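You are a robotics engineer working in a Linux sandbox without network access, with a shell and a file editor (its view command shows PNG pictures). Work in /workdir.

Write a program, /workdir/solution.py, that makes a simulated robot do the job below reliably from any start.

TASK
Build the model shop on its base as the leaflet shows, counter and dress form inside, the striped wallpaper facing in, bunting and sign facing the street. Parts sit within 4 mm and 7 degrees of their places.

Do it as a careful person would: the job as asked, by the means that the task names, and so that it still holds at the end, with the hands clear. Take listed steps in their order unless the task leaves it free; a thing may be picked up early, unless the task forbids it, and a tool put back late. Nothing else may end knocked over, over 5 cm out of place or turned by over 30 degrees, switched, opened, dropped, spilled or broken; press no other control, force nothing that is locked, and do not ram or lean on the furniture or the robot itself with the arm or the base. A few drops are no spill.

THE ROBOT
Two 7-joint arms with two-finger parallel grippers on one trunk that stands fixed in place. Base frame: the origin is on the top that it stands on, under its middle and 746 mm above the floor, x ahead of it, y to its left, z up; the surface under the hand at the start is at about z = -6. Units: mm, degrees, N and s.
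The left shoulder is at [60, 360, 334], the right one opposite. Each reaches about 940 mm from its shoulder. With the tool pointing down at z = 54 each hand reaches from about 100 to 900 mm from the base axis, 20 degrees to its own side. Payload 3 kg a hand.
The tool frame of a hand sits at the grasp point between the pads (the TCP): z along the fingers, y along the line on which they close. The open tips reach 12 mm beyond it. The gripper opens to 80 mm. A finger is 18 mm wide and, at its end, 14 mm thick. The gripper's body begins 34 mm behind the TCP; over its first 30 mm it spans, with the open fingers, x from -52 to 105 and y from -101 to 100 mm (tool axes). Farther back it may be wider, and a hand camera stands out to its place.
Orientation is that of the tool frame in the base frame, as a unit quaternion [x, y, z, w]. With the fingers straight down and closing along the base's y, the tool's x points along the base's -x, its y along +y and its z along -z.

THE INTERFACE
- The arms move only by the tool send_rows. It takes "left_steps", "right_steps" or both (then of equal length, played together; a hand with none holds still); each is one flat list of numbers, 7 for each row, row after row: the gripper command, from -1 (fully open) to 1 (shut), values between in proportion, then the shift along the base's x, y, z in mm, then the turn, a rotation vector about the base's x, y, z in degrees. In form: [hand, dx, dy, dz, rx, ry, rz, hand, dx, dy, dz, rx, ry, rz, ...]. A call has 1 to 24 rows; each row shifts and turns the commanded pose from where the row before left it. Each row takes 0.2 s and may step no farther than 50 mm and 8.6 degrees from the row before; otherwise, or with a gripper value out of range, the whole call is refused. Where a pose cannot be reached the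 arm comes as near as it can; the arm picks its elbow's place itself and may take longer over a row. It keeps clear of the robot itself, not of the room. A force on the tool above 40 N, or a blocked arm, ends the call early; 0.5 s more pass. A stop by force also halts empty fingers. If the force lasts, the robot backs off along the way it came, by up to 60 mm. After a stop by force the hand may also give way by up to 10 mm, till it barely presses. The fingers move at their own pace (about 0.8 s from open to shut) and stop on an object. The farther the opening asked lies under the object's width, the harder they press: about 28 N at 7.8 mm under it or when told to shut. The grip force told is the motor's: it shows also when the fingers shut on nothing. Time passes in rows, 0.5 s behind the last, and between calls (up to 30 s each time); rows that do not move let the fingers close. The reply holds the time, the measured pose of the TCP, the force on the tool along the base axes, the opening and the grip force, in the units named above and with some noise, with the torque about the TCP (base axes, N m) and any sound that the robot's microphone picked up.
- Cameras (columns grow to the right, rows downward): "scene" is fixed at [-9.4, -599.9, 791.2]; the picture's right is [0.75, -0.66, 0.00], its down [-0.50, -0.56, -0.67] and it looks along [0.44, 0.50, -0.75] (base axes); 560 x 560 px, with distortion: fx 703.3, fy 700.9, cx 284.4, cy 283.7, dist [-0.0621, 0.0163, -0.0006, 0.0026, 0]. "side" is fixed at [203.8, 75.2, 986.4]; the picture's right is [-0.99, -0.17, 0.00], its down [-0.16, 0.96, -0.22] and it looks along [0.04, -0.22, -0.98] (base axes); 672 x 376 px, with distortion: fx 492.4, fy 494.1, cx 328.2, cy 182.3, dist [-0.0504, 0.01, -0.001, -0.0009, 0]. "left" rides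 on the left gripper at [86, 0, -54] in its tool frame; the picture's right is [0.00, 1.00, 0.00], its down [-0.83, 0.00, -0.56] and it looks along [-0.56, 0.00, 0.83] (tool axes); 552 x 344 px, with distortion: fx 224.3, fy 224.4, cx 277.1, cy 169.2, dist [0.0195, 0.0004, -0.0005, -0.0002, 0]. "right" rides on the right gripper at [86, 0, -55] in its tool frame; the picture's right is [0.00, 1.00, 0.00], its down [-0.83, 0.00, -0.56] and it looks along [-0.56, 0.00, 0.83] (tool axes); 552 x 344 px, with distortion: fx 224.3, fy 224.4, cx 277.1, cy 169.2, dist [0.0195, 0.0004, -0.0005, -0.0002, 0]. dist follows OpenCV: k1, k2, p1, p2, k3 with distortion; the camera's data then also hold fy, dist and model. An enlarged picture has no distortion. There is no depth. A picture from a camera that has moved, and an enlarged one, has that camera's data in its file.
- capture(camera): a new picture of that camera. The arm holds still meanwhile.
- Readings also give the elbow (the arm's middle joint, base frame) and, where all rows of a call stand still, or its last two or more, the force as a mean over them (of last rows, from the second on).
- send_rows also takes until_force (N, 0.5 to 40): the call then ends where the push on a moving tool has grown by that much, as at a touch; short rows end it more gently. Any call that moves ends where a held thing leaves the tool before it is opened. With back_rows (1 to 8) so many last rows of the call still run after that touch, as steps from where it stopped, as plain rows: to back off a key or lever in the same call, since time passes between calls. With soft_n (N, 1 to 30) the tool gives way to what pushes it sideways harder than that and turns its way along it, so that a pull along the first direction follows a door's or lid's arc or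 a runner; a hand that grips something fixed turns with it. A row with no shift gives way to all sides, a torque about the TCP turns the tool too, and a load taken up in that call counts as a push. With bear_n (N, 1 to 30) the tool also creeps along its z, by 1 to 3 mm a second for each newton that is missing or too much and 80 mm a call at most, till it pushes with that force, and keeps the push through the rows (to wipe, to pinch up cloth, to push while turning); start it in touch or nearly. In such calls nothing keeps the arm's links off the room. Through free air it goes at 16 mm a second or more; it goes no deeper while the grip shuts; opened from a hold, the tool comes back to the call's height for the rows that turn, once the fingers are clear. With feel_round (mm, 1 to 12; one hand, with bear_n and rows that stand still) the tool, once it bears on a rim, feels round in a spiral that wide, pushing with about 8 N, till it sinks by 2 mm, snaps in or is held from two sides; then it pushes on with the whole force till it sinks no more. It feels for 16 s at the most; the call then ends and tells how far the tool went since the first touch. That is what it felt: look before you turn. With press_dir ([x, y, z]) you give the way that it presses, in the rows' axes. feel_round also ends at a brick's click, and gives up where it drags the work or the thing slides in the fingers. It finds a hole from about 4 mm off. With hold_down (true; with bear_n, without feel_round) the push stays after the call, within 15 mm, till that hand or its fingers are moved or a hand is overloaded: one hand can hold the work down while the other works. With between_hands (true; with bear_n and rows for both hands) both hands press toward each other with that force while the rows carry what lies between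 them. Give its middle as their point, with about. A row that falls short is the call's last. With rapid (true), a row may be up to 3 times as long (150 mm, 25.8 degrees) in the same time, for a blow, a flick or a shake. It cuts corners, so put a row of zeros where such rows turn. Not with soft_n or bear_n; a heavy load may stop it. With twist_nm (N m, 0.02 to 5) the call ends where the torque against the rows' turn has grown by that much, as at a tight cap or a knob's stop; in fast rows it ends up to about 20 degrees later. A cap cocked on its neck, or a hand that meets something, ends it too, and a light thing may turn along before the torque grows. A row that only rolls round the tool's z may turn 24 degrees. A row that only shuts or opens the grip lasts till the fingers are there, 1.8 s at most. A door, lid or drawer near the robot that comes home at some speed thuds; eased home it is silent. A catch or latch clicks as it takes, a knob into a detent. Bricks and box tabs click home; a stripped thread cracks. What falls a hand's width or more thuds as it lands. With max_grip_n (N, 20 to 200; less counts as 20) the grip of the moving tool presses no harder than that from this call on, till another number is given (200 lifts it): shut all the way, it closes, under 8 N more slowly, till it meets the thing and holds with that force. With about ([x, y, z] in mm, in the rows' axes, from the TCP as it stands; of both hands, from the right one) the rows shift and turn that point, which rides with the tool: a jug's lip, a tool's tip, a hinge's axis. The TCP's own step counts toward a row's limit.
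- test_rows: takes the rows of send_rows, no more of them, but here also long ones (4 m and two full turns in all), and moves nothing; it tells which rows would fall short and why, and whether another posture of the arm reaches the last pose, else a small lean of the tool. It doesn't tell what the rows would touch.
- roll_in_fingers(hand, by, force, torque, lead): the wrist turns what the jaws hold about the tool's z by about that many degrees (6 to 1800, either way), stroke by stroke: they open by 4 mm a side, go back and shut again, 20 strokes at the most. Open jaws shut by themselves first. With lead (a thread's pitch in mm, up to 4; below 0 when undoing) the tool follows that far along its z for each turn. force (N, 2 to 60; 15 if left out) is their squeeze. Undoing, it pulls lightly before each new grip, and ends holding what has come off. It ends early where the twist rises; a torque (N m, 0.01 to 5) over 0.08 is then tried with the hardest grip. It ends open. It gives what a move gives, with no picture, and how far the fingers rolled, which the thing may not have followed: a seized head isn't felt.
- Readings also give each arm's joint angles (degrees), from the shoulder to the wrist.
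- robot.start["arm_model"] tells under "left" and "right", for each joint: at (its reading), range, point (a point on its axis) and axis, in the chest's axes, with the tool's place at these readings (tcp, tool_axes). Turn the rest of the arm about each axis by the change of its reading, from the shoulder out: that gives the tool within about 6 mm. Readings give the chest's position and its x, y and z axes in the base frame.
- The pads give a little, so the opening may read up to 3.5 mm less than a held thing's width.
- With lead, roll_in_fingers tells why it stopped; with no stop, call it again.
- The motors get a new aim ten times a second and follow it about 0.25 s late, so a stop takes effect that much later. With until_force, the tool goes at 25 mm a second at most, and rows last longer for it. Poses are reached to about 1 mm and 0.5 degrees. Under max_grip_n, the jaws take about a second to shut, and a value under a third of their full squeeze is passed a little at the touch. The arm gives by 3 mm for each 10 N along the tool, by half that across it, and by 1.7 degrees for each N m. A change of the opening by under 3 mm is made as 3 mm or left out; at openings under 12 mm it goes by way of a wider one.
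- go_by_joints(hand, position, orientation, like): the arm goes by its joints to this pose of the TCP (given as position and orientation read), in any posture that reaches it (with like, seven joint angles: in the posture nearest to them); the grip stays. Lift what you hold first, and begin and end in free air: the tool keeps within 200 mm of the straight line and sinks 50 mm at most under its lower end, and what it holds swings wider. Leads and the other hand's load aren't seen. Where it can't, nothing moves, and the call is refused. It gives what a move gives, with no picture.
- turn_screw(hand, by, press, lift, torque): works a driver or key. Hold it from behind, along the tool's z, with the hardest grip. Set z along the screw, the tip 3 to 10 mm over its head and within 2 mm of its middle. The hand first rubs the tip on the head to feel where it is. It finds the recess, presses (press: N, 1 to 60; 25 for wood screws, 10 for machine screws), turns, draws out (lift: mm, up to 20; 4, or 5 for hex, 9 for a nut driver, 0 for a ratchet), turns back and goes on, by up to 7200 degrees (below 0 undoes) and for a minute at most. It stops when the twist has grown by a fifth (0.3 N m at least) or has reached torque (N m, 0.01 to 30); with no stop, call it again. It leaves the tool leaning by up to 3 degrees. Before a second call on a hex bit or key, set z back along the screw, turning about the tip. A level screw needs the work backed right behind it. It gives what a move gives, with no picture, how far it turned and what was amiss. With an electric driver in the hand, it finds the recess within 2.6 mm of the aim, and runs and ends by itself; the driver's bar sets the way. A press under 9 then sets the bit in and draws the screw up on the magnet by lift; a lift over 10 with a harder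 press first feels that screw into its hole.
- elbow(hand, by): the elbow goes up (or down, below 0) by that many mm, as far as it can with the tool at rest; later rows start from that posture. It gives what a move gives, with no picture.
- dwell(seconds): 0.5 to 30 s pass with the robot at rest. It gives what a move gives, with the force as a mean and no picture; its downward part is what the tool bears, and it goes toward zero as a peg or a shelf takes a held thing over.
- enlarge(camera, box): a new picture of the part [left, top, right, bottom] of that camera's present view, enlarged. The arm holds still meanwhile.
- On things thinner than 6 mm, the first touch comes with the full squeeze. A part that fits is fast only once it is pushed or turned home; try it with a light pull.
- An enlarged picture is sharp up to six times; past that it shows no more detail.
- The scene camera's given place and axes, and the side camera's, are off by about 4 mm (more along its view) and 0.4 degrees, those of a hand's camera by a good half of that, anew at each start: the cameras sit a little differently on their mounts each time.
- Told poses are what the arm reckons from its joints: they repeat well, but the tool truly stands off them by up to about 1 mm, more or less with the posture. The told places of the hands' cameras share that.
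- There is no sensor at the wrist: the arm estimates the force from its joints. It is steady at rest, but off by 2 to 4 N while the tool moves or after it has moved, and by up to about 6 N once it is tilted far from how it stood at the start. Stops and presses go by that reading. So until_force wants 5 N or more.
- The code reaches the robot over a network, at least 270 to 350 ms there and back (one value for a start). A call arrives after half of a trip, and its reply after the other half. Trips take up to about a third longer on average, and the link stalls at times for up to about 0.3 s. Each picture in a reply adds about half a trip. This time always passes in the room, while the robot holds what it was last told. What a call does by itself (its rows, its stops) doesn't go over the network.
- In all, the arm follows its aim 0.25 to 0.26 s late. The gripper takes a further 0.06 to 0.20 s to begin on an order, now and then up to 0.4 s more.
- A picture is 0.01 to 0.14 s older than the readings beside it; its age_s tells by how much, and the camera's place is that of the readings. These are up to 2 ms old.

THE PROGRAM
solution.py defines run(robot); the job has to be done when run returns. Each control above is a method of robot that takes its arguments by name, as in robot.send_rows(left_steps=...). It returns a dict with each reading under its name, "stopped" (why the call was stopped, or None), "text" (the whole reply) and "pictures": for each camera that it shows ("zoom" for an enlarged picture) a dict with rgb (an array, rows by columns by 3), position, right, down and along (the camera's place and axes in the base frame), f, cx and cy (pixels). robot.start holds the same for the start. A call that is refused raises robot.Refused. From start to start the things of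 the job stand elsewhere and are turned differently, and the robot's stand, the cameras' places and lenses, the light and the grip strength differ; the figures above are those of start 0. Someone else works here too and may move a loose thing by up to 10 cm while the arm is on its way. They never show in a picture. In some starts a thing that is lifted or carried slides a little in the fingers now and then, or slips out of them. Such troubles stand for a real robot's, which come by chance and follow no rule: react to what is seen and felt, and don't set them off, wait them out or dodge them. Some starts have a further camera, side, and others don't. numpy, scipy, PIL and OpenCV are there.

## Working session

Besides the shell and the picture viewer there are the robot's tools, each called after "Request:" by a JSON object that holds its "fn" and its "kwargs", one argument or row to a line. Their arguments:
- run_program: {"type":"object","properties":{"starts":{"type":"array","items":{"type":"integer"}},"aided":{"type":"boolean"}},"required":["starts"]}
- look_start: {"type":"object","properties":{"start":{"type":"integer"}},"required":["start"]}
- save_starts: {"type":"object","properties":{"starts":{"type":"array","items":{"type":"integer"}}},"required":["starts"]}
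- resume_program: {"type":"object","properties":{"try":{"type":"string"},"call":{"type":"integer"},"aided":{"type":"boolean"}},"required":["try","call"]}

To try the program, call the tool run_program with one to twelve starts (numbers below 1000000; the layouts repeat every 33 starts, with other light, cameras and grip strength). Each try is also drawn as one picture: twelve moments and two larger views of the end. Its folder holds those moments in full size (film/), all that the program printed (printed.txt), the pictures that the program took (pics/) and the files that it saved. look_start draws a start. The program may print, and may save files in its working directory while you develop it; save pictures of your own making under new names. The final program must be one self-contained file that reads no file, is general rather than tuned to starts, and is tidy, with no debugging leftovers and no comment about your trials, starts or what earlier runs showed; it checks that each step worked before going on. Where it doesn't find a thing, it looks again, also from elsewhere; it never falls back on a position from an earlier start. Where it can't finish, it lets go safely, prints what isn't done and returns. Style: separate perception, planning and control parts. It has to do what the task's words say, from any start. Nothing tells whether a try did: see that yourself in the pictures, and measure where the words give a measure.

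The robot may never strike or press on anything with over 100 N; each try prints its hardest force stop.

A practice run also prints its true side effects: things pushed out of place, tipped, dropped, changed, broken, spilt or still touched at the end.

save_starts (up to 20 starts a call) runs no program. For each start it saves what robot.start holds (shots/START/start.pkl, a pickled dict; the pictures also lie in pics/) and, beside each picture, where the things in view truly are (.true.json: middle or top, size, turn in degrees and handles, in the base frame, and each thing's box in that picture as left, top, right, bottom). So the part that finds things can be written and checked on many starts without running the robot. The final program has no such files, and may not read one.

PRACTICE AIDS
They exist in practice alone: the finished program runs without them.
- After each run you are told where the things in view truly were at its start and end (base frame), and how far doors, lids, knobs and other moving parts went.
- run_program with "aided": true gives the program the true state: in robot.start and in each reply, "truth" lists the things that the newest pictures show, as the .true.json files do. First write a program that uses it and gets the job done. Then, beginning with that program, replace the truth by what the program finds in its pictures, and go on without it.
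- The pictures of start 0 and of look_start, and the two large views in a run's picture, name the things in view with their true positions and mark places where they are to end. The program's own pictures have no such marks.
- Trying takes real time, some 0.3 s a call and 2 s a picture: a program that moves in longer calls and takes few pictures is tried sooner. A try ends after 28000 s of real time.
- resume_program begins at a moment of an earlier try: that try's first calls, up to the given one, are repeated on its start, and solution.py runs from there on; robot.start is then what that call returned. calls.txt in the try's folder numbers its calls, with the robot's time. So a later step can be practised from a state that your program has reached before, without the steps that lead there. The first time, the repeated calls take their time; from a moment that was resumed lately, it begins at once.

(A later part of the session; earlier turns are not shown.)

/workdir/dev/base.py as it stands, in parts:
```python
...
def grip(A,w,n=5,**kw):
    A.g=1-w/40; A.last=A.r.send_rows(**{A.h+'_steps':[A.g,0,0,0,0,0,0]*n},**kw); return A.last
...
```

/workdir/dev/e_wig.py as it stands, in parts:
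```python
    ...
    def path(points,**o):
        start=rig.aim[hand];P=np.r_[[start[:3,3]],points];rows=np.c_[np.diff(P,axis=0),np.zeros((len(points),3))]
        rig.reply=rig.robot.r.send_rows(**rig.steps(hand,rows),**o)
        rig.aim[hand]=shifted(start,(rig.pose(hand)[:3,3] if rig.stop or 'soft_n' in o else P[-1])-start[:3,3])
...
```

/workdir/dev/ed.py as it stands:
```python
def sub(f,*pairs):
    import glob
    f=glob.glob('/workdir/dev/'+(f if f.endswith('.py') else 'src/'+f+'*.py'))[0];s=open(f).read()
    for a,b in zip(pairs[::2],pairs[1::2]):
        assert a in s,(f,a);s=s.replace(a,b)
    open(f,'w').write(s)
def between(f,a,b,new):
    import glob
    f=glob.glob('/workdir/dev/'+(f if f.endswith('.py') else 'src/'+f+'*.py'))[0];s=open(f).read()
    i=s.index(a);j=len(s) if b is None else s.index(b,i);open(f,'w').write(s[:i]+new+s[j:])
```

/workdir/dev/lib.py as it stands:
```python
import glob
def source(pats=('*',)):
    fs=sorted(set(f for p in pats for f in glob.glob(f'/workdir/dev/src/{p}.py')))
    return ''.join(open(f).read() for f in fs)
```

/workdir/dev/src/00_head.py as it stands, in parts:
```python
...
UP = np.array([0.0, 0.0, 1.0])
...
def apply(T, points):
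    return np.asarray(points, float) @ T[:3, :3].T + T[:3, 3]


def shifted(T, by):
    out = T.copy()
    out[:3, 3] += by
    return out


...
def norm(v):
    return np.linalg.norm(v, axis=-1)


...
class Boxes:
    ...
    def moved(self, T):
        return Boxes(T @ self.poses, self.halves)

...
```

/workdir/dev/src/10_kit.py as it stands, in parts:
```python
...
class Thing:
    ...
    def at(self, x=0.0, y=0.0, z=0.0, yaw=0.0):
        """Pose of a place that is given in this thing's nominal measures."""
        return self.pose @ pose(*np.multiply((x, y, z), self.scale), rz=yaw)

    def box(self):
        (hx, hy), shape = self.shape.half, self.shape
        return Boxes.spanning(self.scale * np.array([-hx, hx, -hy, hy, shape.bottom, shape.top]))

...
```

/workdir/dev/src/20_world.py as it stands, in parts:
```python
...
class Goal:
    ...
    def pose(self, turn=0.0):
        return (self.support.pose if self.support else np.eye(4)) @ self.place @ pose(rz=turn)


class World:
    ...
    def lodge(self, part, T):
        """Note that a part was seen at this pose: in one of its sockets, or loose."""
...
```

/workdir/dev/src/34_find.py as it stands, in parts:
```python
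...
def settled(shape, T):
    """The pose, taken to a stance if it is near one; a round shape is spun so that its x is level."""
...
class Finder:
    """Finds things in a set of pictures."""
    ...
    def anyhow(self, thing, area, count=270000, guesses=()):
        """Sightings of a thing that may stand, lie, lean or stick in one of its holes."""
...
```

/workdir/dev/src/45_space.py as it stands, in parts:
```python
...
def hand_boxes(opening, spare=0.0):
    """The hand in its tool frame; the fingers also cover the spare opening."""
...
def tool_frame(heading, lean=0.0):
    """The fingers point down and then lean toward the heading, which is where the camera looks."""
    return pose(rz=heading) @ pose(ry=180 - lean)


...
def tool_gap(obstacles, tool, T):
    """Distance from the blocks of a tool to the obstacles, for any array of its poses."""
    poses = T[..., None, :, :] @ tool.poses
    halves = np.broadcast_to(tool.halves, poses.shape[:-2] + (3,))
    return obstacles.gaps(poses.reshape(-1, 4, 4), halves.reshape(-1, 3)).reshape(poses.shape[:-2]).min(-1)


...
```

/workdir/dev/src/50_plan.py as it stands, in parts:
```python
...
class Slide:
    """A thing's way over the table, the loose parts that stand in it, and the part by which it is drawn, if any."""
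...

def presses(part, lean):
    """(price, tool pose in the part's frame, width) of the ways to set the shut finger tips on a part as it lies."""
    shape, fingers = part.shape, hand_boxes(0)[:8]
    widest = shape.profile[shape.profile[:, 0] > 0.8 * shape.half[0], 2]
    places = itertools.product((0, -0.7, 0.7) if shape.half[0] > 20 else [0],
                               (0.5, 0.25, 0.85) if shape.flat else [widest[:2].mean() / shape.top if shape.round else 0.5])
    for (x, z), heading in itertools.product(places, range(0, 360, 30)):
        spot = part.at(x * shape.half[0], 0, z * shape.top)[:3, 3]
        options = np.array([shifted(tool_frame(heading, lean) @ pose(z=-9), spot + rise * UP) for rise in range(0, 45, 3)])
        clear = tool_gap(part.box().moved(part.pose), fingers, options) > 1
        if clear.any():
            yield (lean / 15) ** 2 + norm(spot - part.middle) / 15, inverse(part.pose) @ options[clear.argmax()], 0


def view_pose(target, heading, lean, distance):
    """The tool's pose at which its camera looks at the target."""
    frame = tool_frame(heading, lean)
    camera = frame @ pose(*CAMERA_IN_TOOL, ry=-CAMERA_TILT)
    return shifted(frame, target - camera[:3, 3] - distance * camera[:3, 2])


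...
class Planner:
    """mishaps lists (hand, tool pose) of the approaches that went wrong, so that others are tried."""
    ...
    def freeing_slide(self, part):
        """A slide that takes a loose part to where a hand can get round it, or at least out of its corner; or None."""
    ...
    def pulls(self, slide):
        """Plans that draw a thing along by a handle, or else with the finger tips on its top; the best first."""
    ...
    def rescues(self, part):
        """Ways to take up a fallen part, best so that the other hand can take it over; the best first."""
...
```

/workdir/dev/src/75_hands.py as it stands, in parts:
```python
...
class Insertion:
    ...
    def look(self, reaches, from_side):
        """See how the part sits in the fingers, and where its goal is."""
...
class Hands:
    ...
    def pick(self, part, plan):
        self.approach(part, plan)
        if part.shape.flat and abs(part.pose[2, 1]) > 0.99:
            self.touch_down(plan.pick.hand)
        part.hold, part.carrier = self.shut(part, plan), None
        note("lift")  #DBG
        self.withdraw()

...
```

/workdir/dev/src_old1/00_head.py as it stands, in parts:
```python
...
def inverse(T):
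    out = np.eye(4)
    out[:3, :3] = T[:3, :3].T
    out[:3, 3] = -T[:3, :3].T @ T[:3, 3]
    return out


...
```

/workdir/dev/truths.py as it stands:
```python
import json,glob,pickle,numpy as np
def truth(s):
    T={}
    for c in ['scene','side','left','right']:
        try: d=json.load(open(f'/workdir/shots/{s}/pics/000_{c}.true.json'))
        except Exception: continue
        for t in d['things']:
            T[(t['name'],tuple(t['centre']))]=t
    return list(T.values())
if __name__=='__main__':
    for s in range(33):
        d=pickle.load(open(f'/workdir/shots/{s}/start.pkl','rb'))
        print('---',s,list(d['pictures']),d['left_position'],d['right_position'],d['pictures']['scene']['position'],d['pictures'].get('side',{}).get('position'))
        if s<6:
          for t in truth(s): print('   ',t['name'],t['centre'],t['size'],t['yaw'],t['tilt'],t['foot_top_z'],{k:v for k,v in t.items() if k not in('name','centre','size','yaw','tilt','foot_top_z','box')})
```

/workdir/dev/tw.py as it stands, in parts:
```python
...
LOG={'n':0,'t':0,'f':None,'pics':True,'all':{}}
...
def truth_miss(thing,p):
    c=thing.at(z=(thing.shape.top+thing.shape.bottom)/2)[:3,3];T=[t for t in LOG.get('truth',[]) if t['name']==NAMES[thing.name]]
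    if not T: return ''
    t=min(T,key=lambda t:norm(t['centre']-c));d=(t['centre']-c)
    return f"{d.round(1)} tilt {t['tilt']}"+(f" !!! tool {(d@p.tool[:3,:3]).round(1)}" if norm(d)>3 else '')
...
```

```bash
cd /workdir && cat dev/src/75_hands* dev/src/80_job*
```

```text
TOUCH = 6.0
PUSH = 12.0
SEATED = 2.5
# (x, y, height over a hole's rim) along a way down that circles, since the arm finds its aim to half a millimetre only.
SPIRAL = np.array([(1.5 * np.cos(0.9 * k), 1.5 * np.sin(0.9 * k), 1 - 0.17 * k) for k in range(21)]
                  + [(0, 0, -3), (0, 0, -4)])
AIMS = np.array([(0, 0), (0, 0), (0, 0), (0.7, 0.7), (0, 0), (-0.7, -0.7)])


def require_grip(part, grip):
    slip = part.hold.pose @ grip
    if norm(slip[:3, 3]) > 6 or norm(turn_between(np.eye(4), slip)) > 6:
        raise Trouble(f"the {part.name} has slid in the fingers")


class Insertion:
    """Brings a held part from above its goal down into it."""

    def __init__(self, hands, part, plan):
        self.rig, self.mover, self.eyes = hands.rig, hands.mover, hands.eyes
        self.part, self.plan, self.hand, self.goal = part, plan, plan.place.hand, plan.goal
        self.board = self.goal.support and hands.world.board_under(self.goal.support)
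        clutter, _ = hands.planner.surroundings(part)
        self.blind = not part.shape.flat and blindness(self.tool_at(0), self.goal.pose(), clutter)

    def tool_at(self, height, beside=(0, 0)):
        """The tool's pose that puts the part this high over its goal."""
        return self.goal.pose() @ pose(*beside, height, rz=self.plan.turn) @ inverse(self.part.hold.pose)

    def height(self):
        self.mover.check_load(self.hand)
        return (self.part.pose - self.goal.pose())[2, 3]

    def look(self, reaches, from_side):
        """See how the part sits in the fingers, and where its goal is."""
        self.mover.check_load(self.hand)
        picture = self.rig.look(self.hand, self.part.corners(12))
        sure = self.eyes.check_hold(self.part, picture, reaches)
        if self.board:
            self.eyes.sight(self.hand, self.board, reaches, [picture])
        if from_side or not (sure or self.part.shape.flat):
            self.eyes.inspect(self.part, self.board)
        require_grip(self.part, self.plan.grip)

    def line_up(self):
        """Bring the part straight over its goal; gives the tool's pose there."""
        self.look(WIDE, from_side=not self.board)
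        self.rig.require_reach(self.hand, self.tool_at(0))
        self.rig.move(self.hand, self.tool_at(self.height(), (0, self.goal.sidestep)))
        return self.tool_at(self.height())

    def lower(self):
        """Bring the part down, and try it on its hole until it is home."""
        rig, hand, goal = self.rig, self.hand, self.goal
        for gap, step in ((25, 5), (5, 2.5)):
            if rig.move(hand, self.tool_at(goal.entry + gap, (0, goal.sidestep)), step, 8):
                note("blocked at", self.height())  #DBG
                raise Blocked(self.part)
        for count, beside in enumerate(AIMS if self.board else AIMS[:1]):
            if count:
                puzzling = abs(self.height() - goal.entry) > SEATED
                rig.move(hand, shifted(rig.aim[hand], (goal.entry + 3) * UP), 2.5)
                self.look(WIDE, from_side=puzzling or count % 2 == 0)
            else:
                self.look(NARROW, from_side=self.board and self.blind)
            self.push(beside, circling=count > 0)
            note("pushed", count, TOUCH, self.height(), (inverse(goal.pose(0)) @ self.part.pose)[:2, 3])  #DBG
            if abs(self.height()) < SEATED * (1 if self.board else 2):
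                return
        raise Blocked(self.part)

    def push(self, beside, circling):
        rig, hand, entry = self.rig, self.hand, self.goal.entry
        rig.move(hand, self.tool_at(entry + 3, beside), 2, 8)
        if not (circling and rig.follow(hand, [self.tool_at(entry + at[2], beside + at[:2]) for at in SPIRAL], 10)):
            rig.move(hand, self.tool_at(-4, beside), 1, TOUCH)
        if 1 < self.height() < entry - SEATED:
            rig.move(hand, shifted(rig.aim[hand], -(self.height() + 5) * UP), 1.2, PUSH)


class Hands:
    """Takes parts up, puts them down and slides things over the table."""

    def __init__(self, rig, world, planner, mover, eyes):
        self.rig, self.world, self.planner, self.mover, self.eyes = rig, world, planner, mover, eyes
        self.way_out, self.access = {}, None

    def arrive(self, access):
        self.access = access
        self.mover.park(OTHER[access.hand], access.rest)
        self.mover.go(access.hand, access.above)
        self.way_out[access.hand] = self.rig.aim[access.hand]

    def withdraw(self):
        """Take a hand that is at the work back, the way it came."""
        while self.way_out:
            hand, above = self.way_out.popitem()
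            start = self.rig.aim[hand]
            way = (above - start)[:3, 3]
            self.rig.move(hand, shifted(start, unit(way) * min(norm(way), 15)), step=4)
            self.rig.move(hand, shifted(start, way), step=20)
            self.mover.check_load(hand)

    def let_go(self, hand, width):
        self.rig.set_opening(hand, width + RELEASE_SPARE)
        if part := self.world.held(hand):
            part.hold = None

    def approach(self, part, plan):
        """Bring the fingers down to a part, looking at it on the way."""
        rig, hand = self.rig, plan.pick.hand
        rig.set_opening(hand, plan.width + plan.spare)
        self.arrive(plan.pick)
        rig.require_reach(hand, part.pose @ plan.grip)
        pictures = [self.eyes.sight(hand, part, WIDE)]
        for height in (40, 0):
            if rig.move(hand, shifted(part.pose @ plan.grip, unit(plan.pick.lift) * height), 20, None if height else 8):
                raise Lost(part)
            if part.carrier:
                pictures.append(rig.look(hand, part.corners(6)))
            pictures.append(self.eyes.sight(hand, part, WIDE[1:], pictures[-1:]))
        rig.move(hand, part.pose @ plan.grip, step=2)

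    def touch_down(self, hand):
        self.rig.move(hand, shifted(self.rig.aim[hand], -10 * UP), 1, TOUCH)

    def shut(self, part, plan):
        """Close the fingers on a part; gives how it is then held."""
        hand = plan.pick.hand
        width = self.rig.set_opening(hand, 0)
        note("shut", width, plan.width, self.rig.force(hand))  #DBG
        if not max(0 if part.shape.round else 0.6 * plan.width - 2, EMPTY_WIDTH) < width < plan.width + 2:
            self.let_go(hand, max(width, plan.width))
            raise Lost(part)
        return Hold(hand, inverse(self.rig.pose(hand)) @ part.pose, plan.width, part.pose)

    def pick(self, part, plan):
        self.approach(part, plan)
        if part.shape.flat and abs(part.pose[2, 1]) > 0.99:
            self.touch_down(plan.pick.hand)
        part.hold, part.carrier = self.shut(part, plan), None
        note("lift")  #DBG
        self.withdraw()

    def hand_over(self, part, plan):
        """Let the other hand take a held part."""
        rig, giver, taker, before = self.rig, part.hold.hand, plan.pick.hand, copy.copy(part.hold)
        rig.set_opening(taker, plan.width + PICK_SPARE)
        self.mover.park(taker)
        self.mover.rise(giver, 240)
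        self.mover.go(giver, plan.pick.rest)
        self.eyes.inspect(part, swings=sorted(range(-90, 91, 15), key=abs) if part.shape.flat else (0, -15, 15, -30, 30))
        require_grip(part, inverse(before.pose))
        self.arrive(plan.pick)
        rig.require_reach(taker, part.pose @ plan.grip)
        for back in (70, 30, 0):
            if rig.move(taker, part.pose @ plan.grip @ pose(z=-back), 5, 8):
                raise Trouble(f"the {taker} hand meets the {part.name} too early")
            self.mover.check_load(giver)
            self.eyes.refit_hold(part, rig.pose(giver), [rig.look(taker, part.corners(12))], (1, 1, 1, 1, 3, 1), WIDE)
        rig.move(taker, part.pose @ plan.grip, 2, 8)
        part.hold = replace(self.shut(part, plan), taken=np.eye(4))
        self.let_go(giver, before.width)
        self.way_out = {giver: rig.aim[giver] @ pose(z=-STANDOFF)}
        self.withdraw()

    def put(self, part, plan):
        """Lower a held part onto its goal, and let it go once it is home."""
        hand, goal, insertion = plan.place.hand, plan.goal, Insertion(self, part, plan)
        self.arrive(plan.place)
        self.way_out[hand] = insertion.line_up()
        insertion.lower()
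        if isinstance(insertion.board, Part):
            self.centre(hand, insertion.board)
        self.let_go(hand, plan.width)
        part.pose, part.carrier = goal.pose(0 if part.shape.round else plan.turn), goal.support and goal.support.name
        self.withdraw()
        self.eyes.sight(hand, part, WIDE)
        self.eyes.confirm(part, [self.rig.look(hand, part.corners(8))])

    def lay_down(self, part, access):
        hand, width = access.hand, part.hold.width
        self.arrive(access)
        self.rig.require_reach(hand, access.target)
        if not self.rig.move(hand, shifted(access.target, 10 * UP), 5, 8):
            self.rig.move(hand, shifted(access.target, -4 * UP), 1.5, TOUCH)
        self.mover.check_load(hand)
        self.let_go(hand, width)
        self.withdraw()

    def centre(self, hand, roof):
        """Draw the roof back over its seat by the part in hand, since the walls sway in their slots."""
        self.eyes.sight(hand, roof, WIDE)
        seat = self.world.seated_pose(roof)
        home = slid(roof.pose, *(seat - roof.pose)[:2, 3], turn_between(roof.pose, seat)[2])
        note("centre", (home - roof.pose)[:2, 3], turn_between(roof.pose, home)[2])  #DBG
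        self.rig.move(hand, home @ inverse(roof.pose) @ self.rig.aim[hand], 1, TOUCH)
        self.world.move(roof, home)

    def slide(self, slide, plan):
        """Draw a thing along its way, by a handle or else with the finger tips pressed on its top."""
        rig, hand, thing, handle = self.rig, plan.pick.hand, slide.thing, slide.handle
        self.approach(handle or thing, plan)
        if handle:
            self.shut(handle, plan)
        else:
            self.touch_down(hand)
        start = rig.aim[hand]
        lift = (self.way_out[hand] - start)[2, 3] * UP
        for T in slide.way[1:]:
            if rig.move(hand, T @ inverse(slide.way[0]) @ start, 5, touch=handle and 20, bear=None if handle else 7):
                break
        self.world.move(thing, shifted(rig.aim[hand], (start - rig.aim[hand])[2, 3] * UP) @ inverse(start) @ thing.pose)
        self.let_go(hand, plan.width)
        self.way_out[hand] = shifted(rig.aim[hand], lift)
        self.withdraw()


# =============================================================================
# The job
# =============================================================================

ATTEMPTS = 10
AWKWARD = 9.0


class Builder:
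    def __init__(self, robot):
        self.rig, self.world = Rig(robot), World()
        self.planner = Planner(self.world)
        self.mover = Mover(self.rig, self.world)
        self.eyes = Eyes(self.rig, self.world, self.planner, self.mover)
        self.hands = Hands(self.rig, self.world, self.planner, self.mover, self.eyes)

    def build(self):
        """Take the leaflet's steps in their order."""
        for hand in OTHER:
            self.mover.rise(hand, 380)
        self.insist(self.eyes.survey)
        for part in self.world.parts:
            if part.shape is ROOF:
                self.insist(self.check, part)
            self.insist(self.fit, part)
            if part.shape is COUNTER:
                with suppress(Trouble):
                    self.insist(self.make_room)
                self.insist(self.empty_hands)
        self.insist(self.check)

    def finish(self):
        """Set down what a hand still holds, and take the hands clear."""
        with suppress(Trouble):
            self.insist(self.empty_hands)
        for hand in OTHER:
            with suppress(Trouble):
                self.mover.park(hand)

    def insist(self, step, *arguments):
        """Take a step again and again, each time after seeing what stood in its way."""
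        trouble = None
        for _ in range(ATTEMPTS):
            try:
                self.hands.withdraw()
                if isinstance(trouble, Lost) and not getattr(trouble.thing, "hold", None):
                    self.eyes.search(trouble.thing)
                if isinstance(trouble, Blocked):
                    trouble.part.hold.setbacks += 1
                    self.eyes.inspect(trouble.part)
                step(*arguments)
                return
            except Trouble as caught:
                note("TROUBLE", caught)  #DBG
                trouble, access, self.hands.access = caught, self.hands.access, None
                if access and not isinstance(trouble, Dropped):
                    self.planner.mishaps.append((access.hand, access.target))
        raise trouble

    def choose(self, plans, part):
        if not plans:
            raise Trouble(f"no hand has a way to move the {part.name}")
        return plans[0]

    def carry(self, part, plans):
        plan = self.choose(plans, part)
        note("====", part.name, plan.place.hand, plan.cost, "lean", np.degrees(np.arcsin(-plan.grip[2, 0])), "to", plan.goal.support and plan.goal.support.name)  #DBG
        if not part.hold:
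            self.hands.pick(part, plan)
        HOOK("carry", self, part, plan)  #DBG
        self.hands.put(part, plan)

    def slide(self, slide):
        thing = slide.thing
        swept = Boxes(slide.way @ thing.box().poses, np.repeat(thing.box().halves, len(slide.way), 0))
        for part in slide.blockers:
            self.carry(part, self.planner.set_aside(part, swept))
        slide.blockers = []
        note("==== slide", thing.name, (slide.way[-1] - slide.way[0])[:2, 3], turn_between(slide.way[0], slide.way[-1])[2])  #DBG
        self.hands.slide(slide, self.choose(self.planner.pulls(slide), thing))
        self.eyes.search(thing)

    def stopovers(self, part):
        """Ways to set a part down where it can be taken anew."""
        return self.planner.plans(part, self.world.berth(part)) if part.berth else self.planner.set_aside(part)

    def fit(self, part):
        """Seat a part: by way of a better place, or of the other hand, where it has to be taken differently."""
        bettered = False
        for _ in range(8):
            if part.placed:
                return
            plans = self.planner.plans(part, self.world.seat(part))
            awkward = not plans or plans[0].cost > AWKWARD or part.hold and part.hold.setbacks > 1
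            if awkward and not (bettered or part.carrier) and (ways := self.stopovers(part)):
                self.carry(part, ways)
                bettered = True
            elif plans:
                self.carry(part, plans)
            elif part.hold:
                self.regrip(part)
            elif part.tilt < 3 and (slide := self.planner.base_slide()):
                self.slide(slide)
            else:
                self.rescue(part)
        raise Trouble(f"the {part.name} does not get to its seat")

    def regrip(self, part):
        """Get a part out of a grip in which it cannot be stood up."""
        plans = self.planner.handovers(part)
        if plans and plans[0].cost < 2 * AWKWARD:
            note("==== handover", part.name, plans[0].pick.hand, plans[0].cost)  #DBG
            self.hands.hand_over(part, plans[0])
        else:
            note("==== rescue-lay", part.name)  #DBG
            self.hands.lay_down(part, self.choose(self.planner.lay_downs(part), part))
            self.eyes.search(part)

    def rescue(self, part):
        """Take up a part that cannot be taken as it should be, or else draw it free."""
        if (part.tilt > 3 or part.shape is not ROOF) and (plans := self.planner.rescues(part)):
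            note("==== rescue", part.name, plans[0].pick.hand, plans[0].cost, plans[0].width, plans[0].grip[:3, 3].round())  #DBG
            self.hands.pick(part, plans[0])
        elif part.loose and (slide := self.planner.freeing_slide(part)):
            self.slide(slide)
        else:
            note("NOWAY")  #DBG
            raise Lost(part)

    def check(self, next_part=None):
        """See that the parts before the next one are still seated, and seat again any that were found not to be."""
        for part in itertools.takewhile(lambda part: part is not next_part, self.world.parts):
            self.fit(part)
        self.eyes.review()

    def empty_hands(self):
        for part in filter(None, map(self.world.held, OTHER)):
            if ways := self.stopovers(part):
                self.carry(part, ways)
            else:
                self.hands.lay_down(part, self.choose(self.planner.lay_downs(part), part))

    def make_room(self):
        """Slide the base to where all seats are in reach, and clear away parts that the shop would hem in."""
        self.empty_hands()
        if slide := self.planner.base_slide():
            self.slide(slide)
        for part in self.planner.hemmed_in():
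            if ways := self.planner.set_aside(part):
                self.carry(part, ways)


def run(robot):
    robot = Spy(robot)  #DBG
    builder = Builder(robot)
    try:
        builder.build()
    except Trouble as trouble:
        HOOK("stuck", builder.eyes, [])  #DBG
        missing = ", ".join(part.name for part in builder.world.parts if not part.placed)
        print(f"Not done, since {trouble}. Not seated: {missing or 'none that is known of'}.")
    report(builder, robot)  #DBG
    builder.finish()
```

```bash
cd /workdir && cat dev/tw.py dev/e_drop.py dev/env.py dev/ed.py dev/lg.py tmp/t1.py tmp/t2.py dev/feas.sh
```

```text
# development only: fill a World from the truth
def fill_world(W,T,leaf_x=None):
    by={}
    for t in T: by.setdefault(t['name'],[]).append(t)
    b=by['shop base'][0]; s=b['size'][0]/190; W.set_scale(s); W.table=b['foot_top_z'][0]
    P=lambda t,z=None: pose(t['centre'][0],t['centre'][1],W.table if z is None else z,rz=t['yaw'])
    W.base.pose=P(b,W.table+14*s)
    lw=by['long shop wall'][0]; W.rack.pose=P(lw,W.table+14*s)@pose(0,-90*s,0)
    for n,m in {'stand':'dress form stand','counter':'shop counter','roof':'shop roof','chimney':'chimney','dress form':'dress form'}.items():
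        if m in by: W.things[n].pose=P(by[m][0])
    for n,t in zip(['left pot','middle pot'],by.get('rose pot',[])): W.things[n].pose=P(t)
    for p in W.parts:
        if p.berth: p.pose=W.rack.at(*p.berth);p.carrier='rack'
    l=by.get('shop leaflet')
    if l:
        l=l[0]; F=pose(l['centre'][0],l['centre'][1],W.table,rz=l['yaw']+90)@pose(-l['size'][1]/2)
    else: F=pose(leaf_x,-200,W.table)
    W.backdrop=Boxes.spanning((0,200,-1500,1500,-30,305)).moved(F@pose(ry=31))+backdrop([])
import pickle
def keep(name,p,png=True):
    if png: cv2.imwrite(name+'.png',p.rgb[::-1,::-1,::-1])
    pickle.dump({k:v for k,v in p.__dict__.items() if k in('tool','mount','rgb','focal','centre','size','told')}|{'rb':(p.robot.poses.astype('f'),p.robot.halves)},open(name+'.pkl','wb'))
def fetch(f):
    p=Picture.__new__(Picture);p.__dict__.update(pickle.load(open(f,'rb')));return fix(p)
def fix(p):
    p.robot=Boxes(*p.rb) if hasattr(p,'rb') else finger_outline(p.opening).moved(p.tool)+COLUMNS;return p
def say(rig,h,tag=''):
    r=rig.reply;print(tag,'t',r['time'],h,r[h+'_position'],'F',r[h+'_contact_force'],'T',r[h+'_wrist_torque'],'w',r[h+'_width'],r[h+'_gripper_force'],r['stopped'],[l for l in r['text'].split('\n') if not l.startswith(('left_','right_','chest','time','left joints','right joints','truth'))])
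def draw(things,p,blockers=None,gain=.7,k=1,reach=None):
    im=(255*(p.rgb/255)**gain).astype(np.uint8)
    if k!=1: im=cv2.resize(im,None,fx=k,fy=k,interpolation=cv2.INTER_CUBIC)
    for t in things:
        e=visible_edges(t,p,blockers)
        if not len(e): continue
        u,n,d=normals_in_picture(t,p,e);f,_,w,_=match_edges(t,p,e,.5)
        good=w*(np.abs(dot(f-u,n))/d<2.5*np.hypot(.11,.4/d))
        for a,g in zip(u,good): cv2.circle(im,tuple(int(round(x)) for x in ((a+.5)*k-.5)*16),int(1.1*16),(0,255,0) if g>.5 else (0,255,255) if g>0 else (255,0,0),-1,cv2.LINE_AA,4)
    return im[::-1,::-1]
class Spy:
    """logs refusals and gathers the truth"""
    def __init__(s,robot): s.r=robot;s.seen={};s.start=robot.start;s.Refused=robot.Refused;s.last={};s.note(robot.start)
    def note(s,r):
        for t in r.get('truth',[]): s.seen[t['name'],tuple(t['centre'])]=t
        if r.get('truth'):
            s.last=r['truth'];A=LOG.setdefault('all',{})
            for n in {t['name'] for t in s.last}:
                new=[t for t in s.last if t['name']==n];old=[k for k in A if k[0]==n]
                if len(new)<len(old): old=[min(old,key=lambda k:norm(np.subtract(k[1],t['centre']))) for t in new]
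                for k in set(old): del A[k]
                for t in new: A[n,tuple(t['centre'])]=t
            LOG['truth']=list(A.values())
    def __getattr__(s,k):
        f=getattr(s.r,k)
        def g(**a):
            try: r=f(**a)
            except s.Refused as e: note('REFUSED',k,{x:np.round(v,1).tolist() if isinstance(v,list) else v for x,v in a.items()},e);raise
            if k in('enlarge','capture'): s.note(r)
            LOG['t']=r.get('time',LOG['t'])
            if k in('send_rows','go_by_joints'):
                x=[l for l in r['text'].split('\n') if l and not l.startswith(('left_','right_','chest','time','left joints','right joints','truth'))]
                if r['stopped'] or any('ound' in l for l in x): note('  REPLY',k,[l[:36] if 'as much as was asked' in l else l for l in x])
            if k=='go_by_joints':
                e=np.abs(np.array(r[a['hand']+'_joint angles'])-a['like']).max()
                if e>6 or r['stopped']: note('GO off',e,r['stopped'],np.round(a['like']),r[a['hand']+'_joint angles'])
            if k=='send_rows' and 'out of reach' in r['text']: note('SHORT',[l for l in r['text'].split('\n') if 'out of reach' in l])
            return r
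        return g
np.set_printoptions(suppress=True,precision=2,linewidth=200)
LOG={'n':0,'t':0,'f':None,'pics':True,'all':{}}
def note(*a):
    if LOG['f'] is None: LOG['f']=open('log.txt','w')
    print(f"{LOG['t']:6.0f}",*[round(float(x),3) if isinstance(x,(float,np.floating)) else x for x in a],file=LOG['f'],flush=True)
def shot(thing,p,blockers,fit):
    LOG['n']+=1;name=f"{LOG['n']:03d}_{thing.name.replace(' ','_')}"
    note('  fit',name,f'{fit.worst_share:.2f}/{sum(map(len,fit.met))}',fit.values,'true-est',truth_miss(thing,p))
    d={k:v for k,v in p.__dict__.items() if k in('tool','mount','focal','centre','size','told')}|{'rb':(p.robot.poses.astype('f'),p.robot.halves)}
    if not hasattr(p,'file'): p.file=name+'.jpg';cv2.imwrite(p.file,p.rgb[::-1,::-1,::-1],[cv2.IMWRITE_JPEG_QUALITY,96,cv2.IMWRITE_JPEG_SAMPLING_FACTOR,cv2.IMWRITE_JPEG_SAMPLING_FACTOR_444])
    pickle.dump((name,p.file,d,thing.name,thing.pose,thing.scale,None if blockers is None else (blockers.poses,blockers.halves)),open('shots.pkl','ab'))
def shots(run):
    f=open(run+'/shots.pkl','rb');out={};W=World()
    while True:
        try: name,file,d,n,P,s,b=pickle.load(f)
        except EOFError: return out
        p=Picture.__new__(Picture);p.__dict__.update(d);fix(p);p.rgb=np.ascontiguousarray(cv2.imread(run+'/'+file)[::-1,::-1,::-1]);p.file=file
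        import copy;t=copy.copy(W.things[n]);t.pose=P;t.scale=s;out[int(name[:3])]=(t,p,None if b is None else Boxes(*b))

NAMES={'stand':'dress form stand','counter':'shop counter','roof':'shop roof','chimney':'chimney','dress form':'dress form','base':'shop base','rack':'wall rack','long wall':'long shop wall','left wall':'short shop wall','right wall':'short shop wall','window':'window panel','gate':'gate panel','sign':'shop sign','lamp':'street lamp','left pot':'rose pot','middle pot':'rose pot'}
def truth_miss(thing,p):
    c=thing.at(z=(thing.shape.top+thing.shape.bottom)/2)[:3,3];T=[t for t in LOG.get('truth',[]) if t['name']==NAMES[thing.name]]
    if not T: return ''
    t=min(T,key=lambda t:norm(t['centre']-c));d=(t['centre']-c)
    return f"{d.round(1)} tilt {t['tilt']}"+(f" !!! tool {(d@p.tool[:3,:3]).round(1)}" if norm(d)>3 else '')
def slim(p):
    return {k:v for k,v in p.__dict__.items() if k in('tool','mount','focal','centre','size','told')}|{'rb':(p.robot.poses.astype('f'),p.robot.halves),'jpg':cv2.imencode('.jpg',p.rgb,[cv2.IMWRITE_JPEG_QUALITY,97,cv2.IMWRITE_JPEG_SAMPLING_FACTOR,cv2.IMWRITE_JPEG_SAMPLING_FACTOR_444])[1]}
def unslim(d):
    p=Picture.__new__(Picture);p.__dict__.update(d);p.rgb=cv2.imdecode(d['jpg'],1);return fix(p)
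def state(W):
    return dict(table=W.table,scale=W.base.scale,room=W.room.astype('f2'),bd=(W.backdrop.poses,W.backdrop.halves),st=(W.strays.poses,W.strays.halves),
      things={n:(t.pose,getattr(t,'carrier',None),t.hold and (t.hold.hand,t.hold.pose,t.hold.width,t.hold.taken) if isinstance(t,Part) else None) for n,t in W.things.items()})
def unstate(d,W=None):
    W=W or World();W.table=d['table'];W.set_scale(d['scale']);W.room=d['room'].astype(float);W.backdrop=Boxes(*d['bd']);W.strays=Boxes(*d['st'])
    for n,(P,c,h) in d['things'].items():
        t=W.things[n];t.pose=P
        if isinstance(t,Part): t.carrier=c;t.hold=h and Hold(*h)
    return W
def HOOK(kind,*a):
    if kind=='carry': return DROP(*a)
    eyes,pics,*more=a;LOG['k']=LOG.get('k',0)+1;note('  saved',LOG['k'],kind)
    pickle.dump(dict(kind=kind,world=state(eyes.world),pics=[slim(p) for p in pics],name=more and more[0].name,area=more and more[1],truth=list(LOG['all'].values())),open(f"look{LOG['k']:02d}.pkl",'wb'))
def DROP(*a): pass
def look(f):
    d=pickle.load(open(f,'rb'));W=unstate(d['world']);return W,[unslim(p) for p in d['pics']],d['name'] and W.things[d['name']],d
def report(b,robot):
    W=b.world
    if not robot.start.get('truth'): return
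    try:
        b.hands.withdraw();b.mover.park('right');robot.seen.clear()
        for hd in (90,-90):
            b.eyes.aim('left',W.base.at(z=30)[:3,3],(yaw_of(W.base.pose)+hd,0,300));keep(f'end{hd}',b.rig.look('left',W.base.corners(60)))
    except Trouble as e: note('report',e)
    T=list(robot.seen.values());t=[t for t in T if t['name']=='shop base'][0];s=W.base.scale
    B=pose(*t['centre'],rz=t['yaw'])@pose(z=7*s);V=World();V.set_scale(s);V.base.pose=B;bad=[]
    for p in V.parts:
        p.pose=V.seated_pose(p);c=p.at(z=p.shape.top/2)[:3,3];C=[t for t in T if t['name']==NAMES[p.name]]
        if not C: note('END',p.name,'unseen');continue
        t=min(C,key=lambda t:norm(t['centre']-c));d=(t['centre']-c)@B[:3,:3];dy=min(abs(wrap(t['yaw']-yaw_of(B)-a)) for a in p.turns)*(not p.shape.round)
        note('END',p.name,d.round(1),t['tilt'],dy)
        if norm(d)>2.6 or t['tilt']>4 or dy>4: bad.append((p.name,d.round(1).tolist(),t['tilt'],round(dy)))
    print('BAD',bad[:2],len(bad))
def EXPERIMENT(*a): pass
# development: let each part fall once, some seconds after it was lifted
RND=np.random.default_rng();FALL={}
_pick,_check,_insist=Hands.pick,Mover.check_load,Builder.insist
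_shut=Hands.shut
def shut(self,part,plan):
    h=_shut(self,part,plan)
    if part.name not in FALL and plan.goal and part.name in ONLY: FALL[part.name]=LOG['t']+RND.uniform(2.5,10)
    return h
def check_load(self,hand):
    part=self.world.held(hand)
    if part and LOG['t']>FALL.get(part.name,1e9):
        FALL[part.name]=1e9;note('LETGO');self.rig.set_opening(hand,part.hold.width+8);self.rig.set_opening(hand,0)
    return _check(self,hand)
def insist(self,step,*a):
    try: _insist(self,step,*a)
    except Trouble as e:
        if step!=self.fit or a[0].hold or a[0].name in('roof',): raise
        note('GAVEUP',a[0].name);HOOK('stuck',self.eyes,[],a[0],None);SKIP.append(a[0].name)
_fit=Builder.fit
SKIP=[]
def fit(self,part):
    if part.name not in SKIP and part.support not in SKIP: _fit(self,part)
Hands.shut,Mover.check_load,Builder.insist,Builder.fit=shut,check_load,insist,fit
ONLY=[p.name for p in kit_parts()]
import sys,time,pickle,glob,os;sys.path.insert(0,'/workdir/dev')
from lib import source
from truths import truth
exec(source());exec(open('/workdir/dev/tw.py').read())
np.set_printoptions(suppress=True,linewidth=150,precision=2)
if os.path.exists("/workdir/tmp/m.png"): os.remove("/workdir/tmp/m.png")
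def sv(im,n='m'): cv2.imwrite(f'/workdir/tmp/{n}.png',np.ascontiguousarray(im[...,::-1]))
def tile(ims,cols):
    h=max(i.shape[0] for i in ims);w=max(i.shape[1] for i in ims);o=np.zeros((h*((len(ims)+cols-1)//cols),w*cols,3),np.uint8)
    for k,i in enumerate(ims): o[k//cols*h:k//cols*h+i.shape[0],k%cols*w:k%cols*w+i.shape[1]]=i
    return o
def plan_view(W,extra=(),k=.75):
    im=np.full((int(1200*k),int(750*k),3),255,np.uint8);uv=lambda P:np.int32(np.c_[P[:,0],450-P[:,1]]*k)
    m=cv2.resize(np.uint8(W.room.T[::-1]<=0),(int(700*k),int(1200*k)),interpolation=0)>0;im[:,:m.shape[1]][m]=(225,225,225)
    def bx(B,c,t=1):
        for i in range(len(B.poses)): cv2.polylines(im,[cv2.convexHull(uv(B[i:i+1].corners()))],True,c,t)
    bx(W.backdrop.moved(pose(26)),(200,120,0));bx(W.strays,(255,0,0));bx(COLUMNS,(0,0,0));bx(blocks(W.things.values()),(0,0,255))
    for e in extra: bx(e,(0,160,0))
    for t in W.parts:
        if t.loose: cv2.putText(im,t.name[:5],tuple(map(int,uv(t.middle[None])[0]+(8,0))),0,.35,(160,0,160))
    return im[int(130*k):int(1120*k)]
def last(run,kind=None):
    for f in sorted(glob.glob(f'/workdir/runs/{run}/look*.pkl'),key=lambda f:-int(f.split('look')[1][:-4])):
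        r=look(f)
        if kind in(None,r[3]['kind']): LOG['truth']=r[3]['truth'];return r
def sub(f,*pairs):
    import glob
    f=glob.glob('/workdir/dev/'+(f if f.endswith('.py') else 'src/'+f+'*.py'))[0];s=open(f).read()
    for a,b in zip(pairs[::2],pairs[1::2]):
        assert a in s,(f,a);s=s.replace(a,b)
    open(f,'w').write(s)
def between(f,a,b,new):
    import glob
    f=glob.glob('/workdir/dev/'+(f if f.endswith('.py') else 'src/'+f+'*.py'))[0];s=open(f).read()
    i=s.index(a);j=len(s) if b is None else s.index(b,i);open(f,'w').write(s[:i]+new+s[j:])
# compact log: one line per carry; only odd ones unless 'all'
import sys,re,glob
def ints(s): return ','.join(f'{float(x):.0f}' for x in s.split())
for f in sorted(glob.glob('/workdir/runs/'+sys.argv[1]+'/log.txt')):
    print('#',f.split('/')[-2]);line='';odd=False
    def flush():
        global line,odd
        if line and (odd or len(sys.argv)>2): print(line[:460])
        line='';odd=False
    for l in open(f):
        w=l.split()
        if len(w)<2: continue
        k=w[1];m=re.search(r'\[([^\]]*)\] tilt (\d+)',l);miss=f' ({ints(m[1])} t{m[2]})' if m and '!!!' in l else ''
        if k=='====': flush();line=w[0]+' '+re.sub(r'(\d+\.\d)\d+',r'\1',' '.join(w[2:])).replace(' to base','').replace(' lean ',' L').replace('.0 ',' ')+':';odd='rescue' in l or 'handover' in l
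        elif k=='pushed': line+=f' p{float(w[4]):.0f}';odd|=line.count(' p')>2
        elif k=='confirm':
            if 0<=float(w[-1])<.55: line+=f' c:{w[2][:4]}{float(w[-1]):.2f}';odd=True
        elif k=='fit':
            s=float(w[3].split('/')[0])
            if s<.45 or miss: line+=f' [{w[2][:7]} {w[3]}{miss}]';odd=True
        elif k=='sighted':
            a,b=map(float,re.findall(r' (\d\.\d+|0)(?= )',l[7:])[:2])
            if a<.8 or miss: line+=f' S:{w[2][:4]} {a:.2f}/{b:.2f}{miss}';odd=True
        elif k=='examined':
            a,b=map(float,re.findall(r' (\d+\.\d+)',l[7:])[:2]);line+=f' E:{w[2][:4]} {a:.2f} t{b:.0f}{miss}';odd|=a<.8 or bool(miss)
        elif k=='saved':
            if w[3] in('wide','all','close'): line+=f' {w[3][0]}{w[2]}'
        elif k=='inspected':
            if float(w[2])<.5: line+=f' i{float(w[2]):.2f}';odd|=float(w[2])<.42
        elif k=='aligned':
            if float(w[-1])<.6: line+=f' a{float(w[-1]):.2f}'
        elif k=='face': line+=f' f{float(w[-2])*float(w[-1]):+.2f}'
        elif k=='lift': line+=' ^'+w[0]
        elif k=='calibrated':
            if miss: line+=' CAL'+miss;odd=True
        elif k in('EXP','shut','END','GO','shares','centre'): pass
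        elif k=='REPLY':
            if 'left the tool' in l: line+=' DROP'+w[0];odd=True
            elif 'ound' in l or 'block' in l or 'above 40' in l or 'go_by' in l: line+=' {'+w[0]+re.sub(r'stopped in row \d+ \(\w+ hand\)','',' '.join(w[2:]))[:110]+'}';odd=True
        elif k=='REFUSED': line+=' REF'
        elif k=='TROUBLE': line+=' <'+' '.join(w[2:]).replace('the ','').replace('is not where it was','LOST')[:60]+'>';odd=True
        else: line+=' <'+re.sub(r'(\d+\.\d\d)\d+',r'\1',' '.join(w[1:]))[:90]+'>';odd=True
    flush()
exec(open('/workdir/dev/env.py').read())
note=lambda *a:None
def found(run,n):
    W,P,th,d=look(f'runs/{run}/look{n:02d}.pkl');LOG['truth']=d['truth']
    m,T=Finder(W,P).anyhow(th,d['area'],*{'close':[60000],'wide':[]}[d['kind']])[0];W.lodge(th,settled(th.shape,T));print(run,n,th.name,round(m,2),th.carrier,truth_miss(th,P[0]));return W,P,th
found('034_start17',22);found('034_start19',14);found('034_start19',39)
for r,n in(('034_start19',49),('034_start19',51),('034_start17',57),('034_start17',42),('034_start19',43)):
    W,P,th=found(r,n);print([np.round(print_contrast(th,p,W.blockers(th)),3) for p in P])
for r,n in(('034_start17',14),('034_start17',88),('034_start15',8),('034_start17',71)):
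    W,P,th=found(r,n);t=time.time();R=Planner(W).rescues(th);print('  rescues',[(round(p.cost,1),p.pick.hand,p.grip[:3,3].round()) for p in R[:2]],round(time.time()-t))
    if R:
        th.hold=Hold(R[0].pick.hand,inverse(R[0].grip),R[0].width,th.pose);th.pose=shifted(th.pose,R[0].pick.lift);t=time.time();H=Planner(W).handovers(th);print('  hand',[round(p.cost,1) for p in H],round(time.time()-t))
    else: t=time.time();s=Planner(W).freeing_slide(th);print('  slide',s and (s.way[-1]-s.way[0])[:2,3],round(time.time()-t))
exec(open('/workdir/dev/env.py').read())
note=lambda *a:None
import collections
def found(run,n):
    W,P,th,d=look(f'runs/{run}/look{n:02d}.pkl');LOG['truth']=d['truth']
    m,T=Finder(W,P).anyhow(th,d['area'],*{'close':[60000],'wide':[]}[d['kind']])[0];W.lodge(th,settled(th.shape,T));return W,P,th
def why(W,th,opts):
    cl,fl=W.clutter([th]),W.floor();rows=[]
    for price,grip,width,spare in opts:
        tool=hand_boxes(width,spare);T=th.pose@grip
        g=(keep_off_gap(tool,T),tool_gap(fl,tool,T),tool_gap(cl,tool[:8],T),tool_gap(cl,tool[8:],T))
        rows.append((min(g[0],g[1]-1.2,g[2]-1.2,g[3]-2.5),np.round(g,1),round(width),T[:3,2],T[:3,0]))
    print(th.name,th.middle,th.pose[:3,2],len(rows))
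    for r in sorted(rows,key=lambda r:-r[0])[:3]: print('    ',*r[1:])
for r,n in(('034_start17',14),('034_start17',88),('034_start15',8)):
    W,P,th=found(r,n)
    why(W,th,[(*o,6) for o in fallen_grips(th,W.floor(),6)])
    why(W,th,[(*o,0) for l in LEANS for o in presses(th,l)])
    moves = [(*apply(pose(rz=heading), (length, 0, 0))[:2], 0) for length in (35, 60, 90, 120) for heading in range(0, 360, 30)]
    print('  slides',sum(s is not None for s in Planner(W).slides(th,moves)))
cd /workdir;(python3 dev/feas.py $(seq 0 2 32) > tmp/f0.txt 2>&1 & python3 dev/feas.py $(seq 1 2 32) > tmp/f1.txt 2>&1; wait); sort -n tmp/f0.txt tmp/f1.txt
```

```bash
cd /workdir && cat > tmp/e.py <<'EOF'
import sys;sys.path.insert(0,'dev')
from ed import *
between('50','def presses(part, lean):','def view_pose(','''def presses(part, lean):
    """(price, tool pose in the part's frame, width) of the ways to set the shut finger tips on a part as it lies."""
    shape, fingers, block = part.shape, hand_boxes(0)[:8], part.box().moved(part.pose)
    widest = shape.profile[shape.profile[:, 0] > 0.8 * shape.half[0], 2]
    along = (0, -0.7, 0.7) if shape.half[0] > 20 else [0]
    upward = (0.5, 0.25, 0.85) if shape.flat else [widest[:2].mean() / shape.top if shape.round else 0.5]
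    edges = [(0, 0), (6, 0), (-6, 0), (0, 11), (0, -11)]
    for x, z, heading, edge in itertools.product(along, upward, range(0, 360, 30), edges):
        spot = part.at(x * shape.half[0], 0, z * shape.top)[:3, 3]
        tips = tool_frame(heading, lean) @ pose(*edge, -9)
        options = np.array([shifted(tips, spot + rise * UP) for rise in range(0, 45, 3)])
        clear = tool_gap(block, fingers, options) > 1
        if clear.any():
            price = (lean / 15) ** 2 + norm(spot - part.middle) / 15 + 2 * any(edge)
            yield price, inverse(part.pose) @ options[clear.argmax()], 0


''')
sub('50','''        moves = [(*apply(pose(rz=heading), (length, 0, 0))[:2], 0) for length in (35, 60, 90, 120) for heading in range(0, 360, 30)]
''','''        if not self.pulls(Slide(part, part.pose[None], [other for other in self.world.parts if other.loose])):
            return None
        moves = [apply(pose(rz=heading), (length, 0, 0)) for length in (35, 60, 90, 120) for heading in range(0, 360, 30)]
''')
EOF
python3 tmp/e.py && cat > tmp/t1.py <<'EOF'
exec(open('/workdir/dev/env.py').read())
note=lambda *a:None
def found(run,n):
    W,P,th,d=look(f'runs/{run}/look{n:02d}.pkl');LOG['truth']=d['truth']
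    m,T=Finder(W,P).anyhow(th,d['area'],*{'close':[60000],'wide':[]}[d['kind']])[0];W.lodge(th,settled(th.shape,T));print(run,n,th.name,round(m,2),th.carrier,truth_miss(th,P[0]));return W,P,th
for r,n in(('034_start17',14),('034_start17',88),('034_start15',8)):
    W,P,th=found(r,n);t=time.time();R=Planner(W).rescues(th);print('  rescues',[(round(p.cost,1),p.pick.hand,p.grip[:3,3].round()) for p in R[:2]],round(time.time()-t))
    t=time.time();s=Planner(W).freeing_slide(th);print('  slide',s and (s.way[-1]-s.way[0])[:2,3],th.pose[:3,2],round(time.time()-t))
EOF
python3 tmp/t1.py; python3 tmp/t2.py
```

```text
034_start17 14 stand 0.87 None [0.1 0.4 0.1] tilt 90
  rescues [] 0
  slide None [ 0.64  0.77 -0.01] 1
034_start17 88 middle pot 0.9 None [-0.6 -0.1 -0.3] tilt 81
  rescues [] 0
  slide None [ 0.47 -0.87  0.15] 1
034_start15 8 stand 0.68 None [ 0.9 -0.6 -0.4] tilt 90
  rescues [] 0
  slide None [ 0.26 -0.97 -0.01] 1
stand [ 152.85 -331.37    2.89] [ 0.64  0.77 -0.01] 30
     [-43.9   2.2  82.1  41.7] 13 [ 0. -0. -1.] [0.64 0.77 0.  ]
     [-49.8   2.2  86.   44.6] 13 [ 0. -0. -1.] [0.64 0.77 0.  ]
     [-55.7   2.2  90.   50. ] 13 [ 0. -0. -1.] [0.64 0.77 0.  ]
stand [ 152.85 -331.37    2.89] [ 0.64  0.77 -0.01] 780
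     [-18.5 -14.3 119.5  55.9] 0 [-0.77  0.   -0.64] [ 0.64 -0.   -0.77]
     [-21.4 -14.3 104.1  33.6] 0 [-0.66 -0.38 -0.64] [ 0.56  0.32 -0.77]
     [-21.8 -12.7 108.9  47.5] 0 [-0.77  0.   -0.64] [ 0.64 -0.   -0.77]
  slides 24
middle pot [ 352.58 -254.91   18.28] [ 0.47 -0.87  0.15] 126
     [102.2   1.5   9.3  -9.2] 18 [ 0.39 -0.71 -0.59] [ 0.28 -0.52  0.81]
     [102.2   1.3  15.6  -9.2] 18 [ 0.24 -0.44 -0.87] [-0.41  0.76 -0.5 ]
     [102.2   1.3  15.6  -9.2] 18 [ 0.24 -0.44 -0.87] [ 0.41 -0.76  0.5 ]
middle pot [ 352.58 -254.91   18.28] [ 0.47 -0.87  0.15] 780
     [123.3  22.   -0.7   9.6] 0 [-0.   -0.85 -0.53] [-0.   -0.53  0.85]
     [119.4   3.9  -1.2   3.7] 0 [-0.   -0.77 -0.64] [ 0.    0.64 -0.77]
     [119.4  19.7  -1.2   3.7] 0 [-0.   -0.77 -0.64] [-0.   -0.64  0.77]
  slides 19
stand [208.15 114.57  20.41] [ 0.26 -0.97 -0.01] 150
     [ 8.4  2.3 -4.6 13.4] 14 [ 0.18 -0.68 -0.71] [ 0.18 -0.68  0.71]
     [33.8  2.1 -4.7 -0.3] 14 [ 0.13 -0.48 -0.87] [-0.22  0.84 -0.5 ]
     [34.7  2.1 -4.7 -0.3] 14 [ 0.13 -0.48 -0.87] [ 0.22 -0.84  0.5 ]
stand [208.15 114.57  20.41] [ 0.26 -0.97 -0.01] 780
     [26.6 15.5  1.8 14. ] 0 [ 0.32 -0.56 -0.77] [ 0.38 -0.66  0.64]
     [26.6 15.5  1.8 14. ] 0 [ 0.32 -0.56 -0.77] [-0.38  0.66 -0.64]
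     [ 5.  17.2  1.8 27.8] 0 [ 0.42 -0.73 -0.53] [ 0.26 -0.46  0.85]
  slides 14
```

```bash
cd /workdir && cat dev/cs.py | head -20; python3 dev/cs.py 034_start17:88 034_start15:8
```

```text
# python3 dev/cs.py RUN:look[:pic] ... -> tiles of the saved pictures
exec(open('/workdir/dev/env.py').read())
ims=[]
for a in sys.argv[1:]:
    r,n,*k=a.split(':');W,P,t,d=look(glob.glob(f'/workdir/runs/{r}/look{int(n):02d}.pkl')[0])
    for i in (map(int,k[0]) if k else range(len(P))):
        im=draw([],P[i]);s=min(420/im.shape[1],290/im.shape[0]);im=cv2.resize(im,None,fx=s,fy=s,interpolation=cv2.INTER_AREA)
        cv2.putText(im,f'{a} {d["name"]}',(4,12),0,.4,(255,0,255),1,cv2.LINE_AA);ims.append(im)
sv(tile(ims,3))
```

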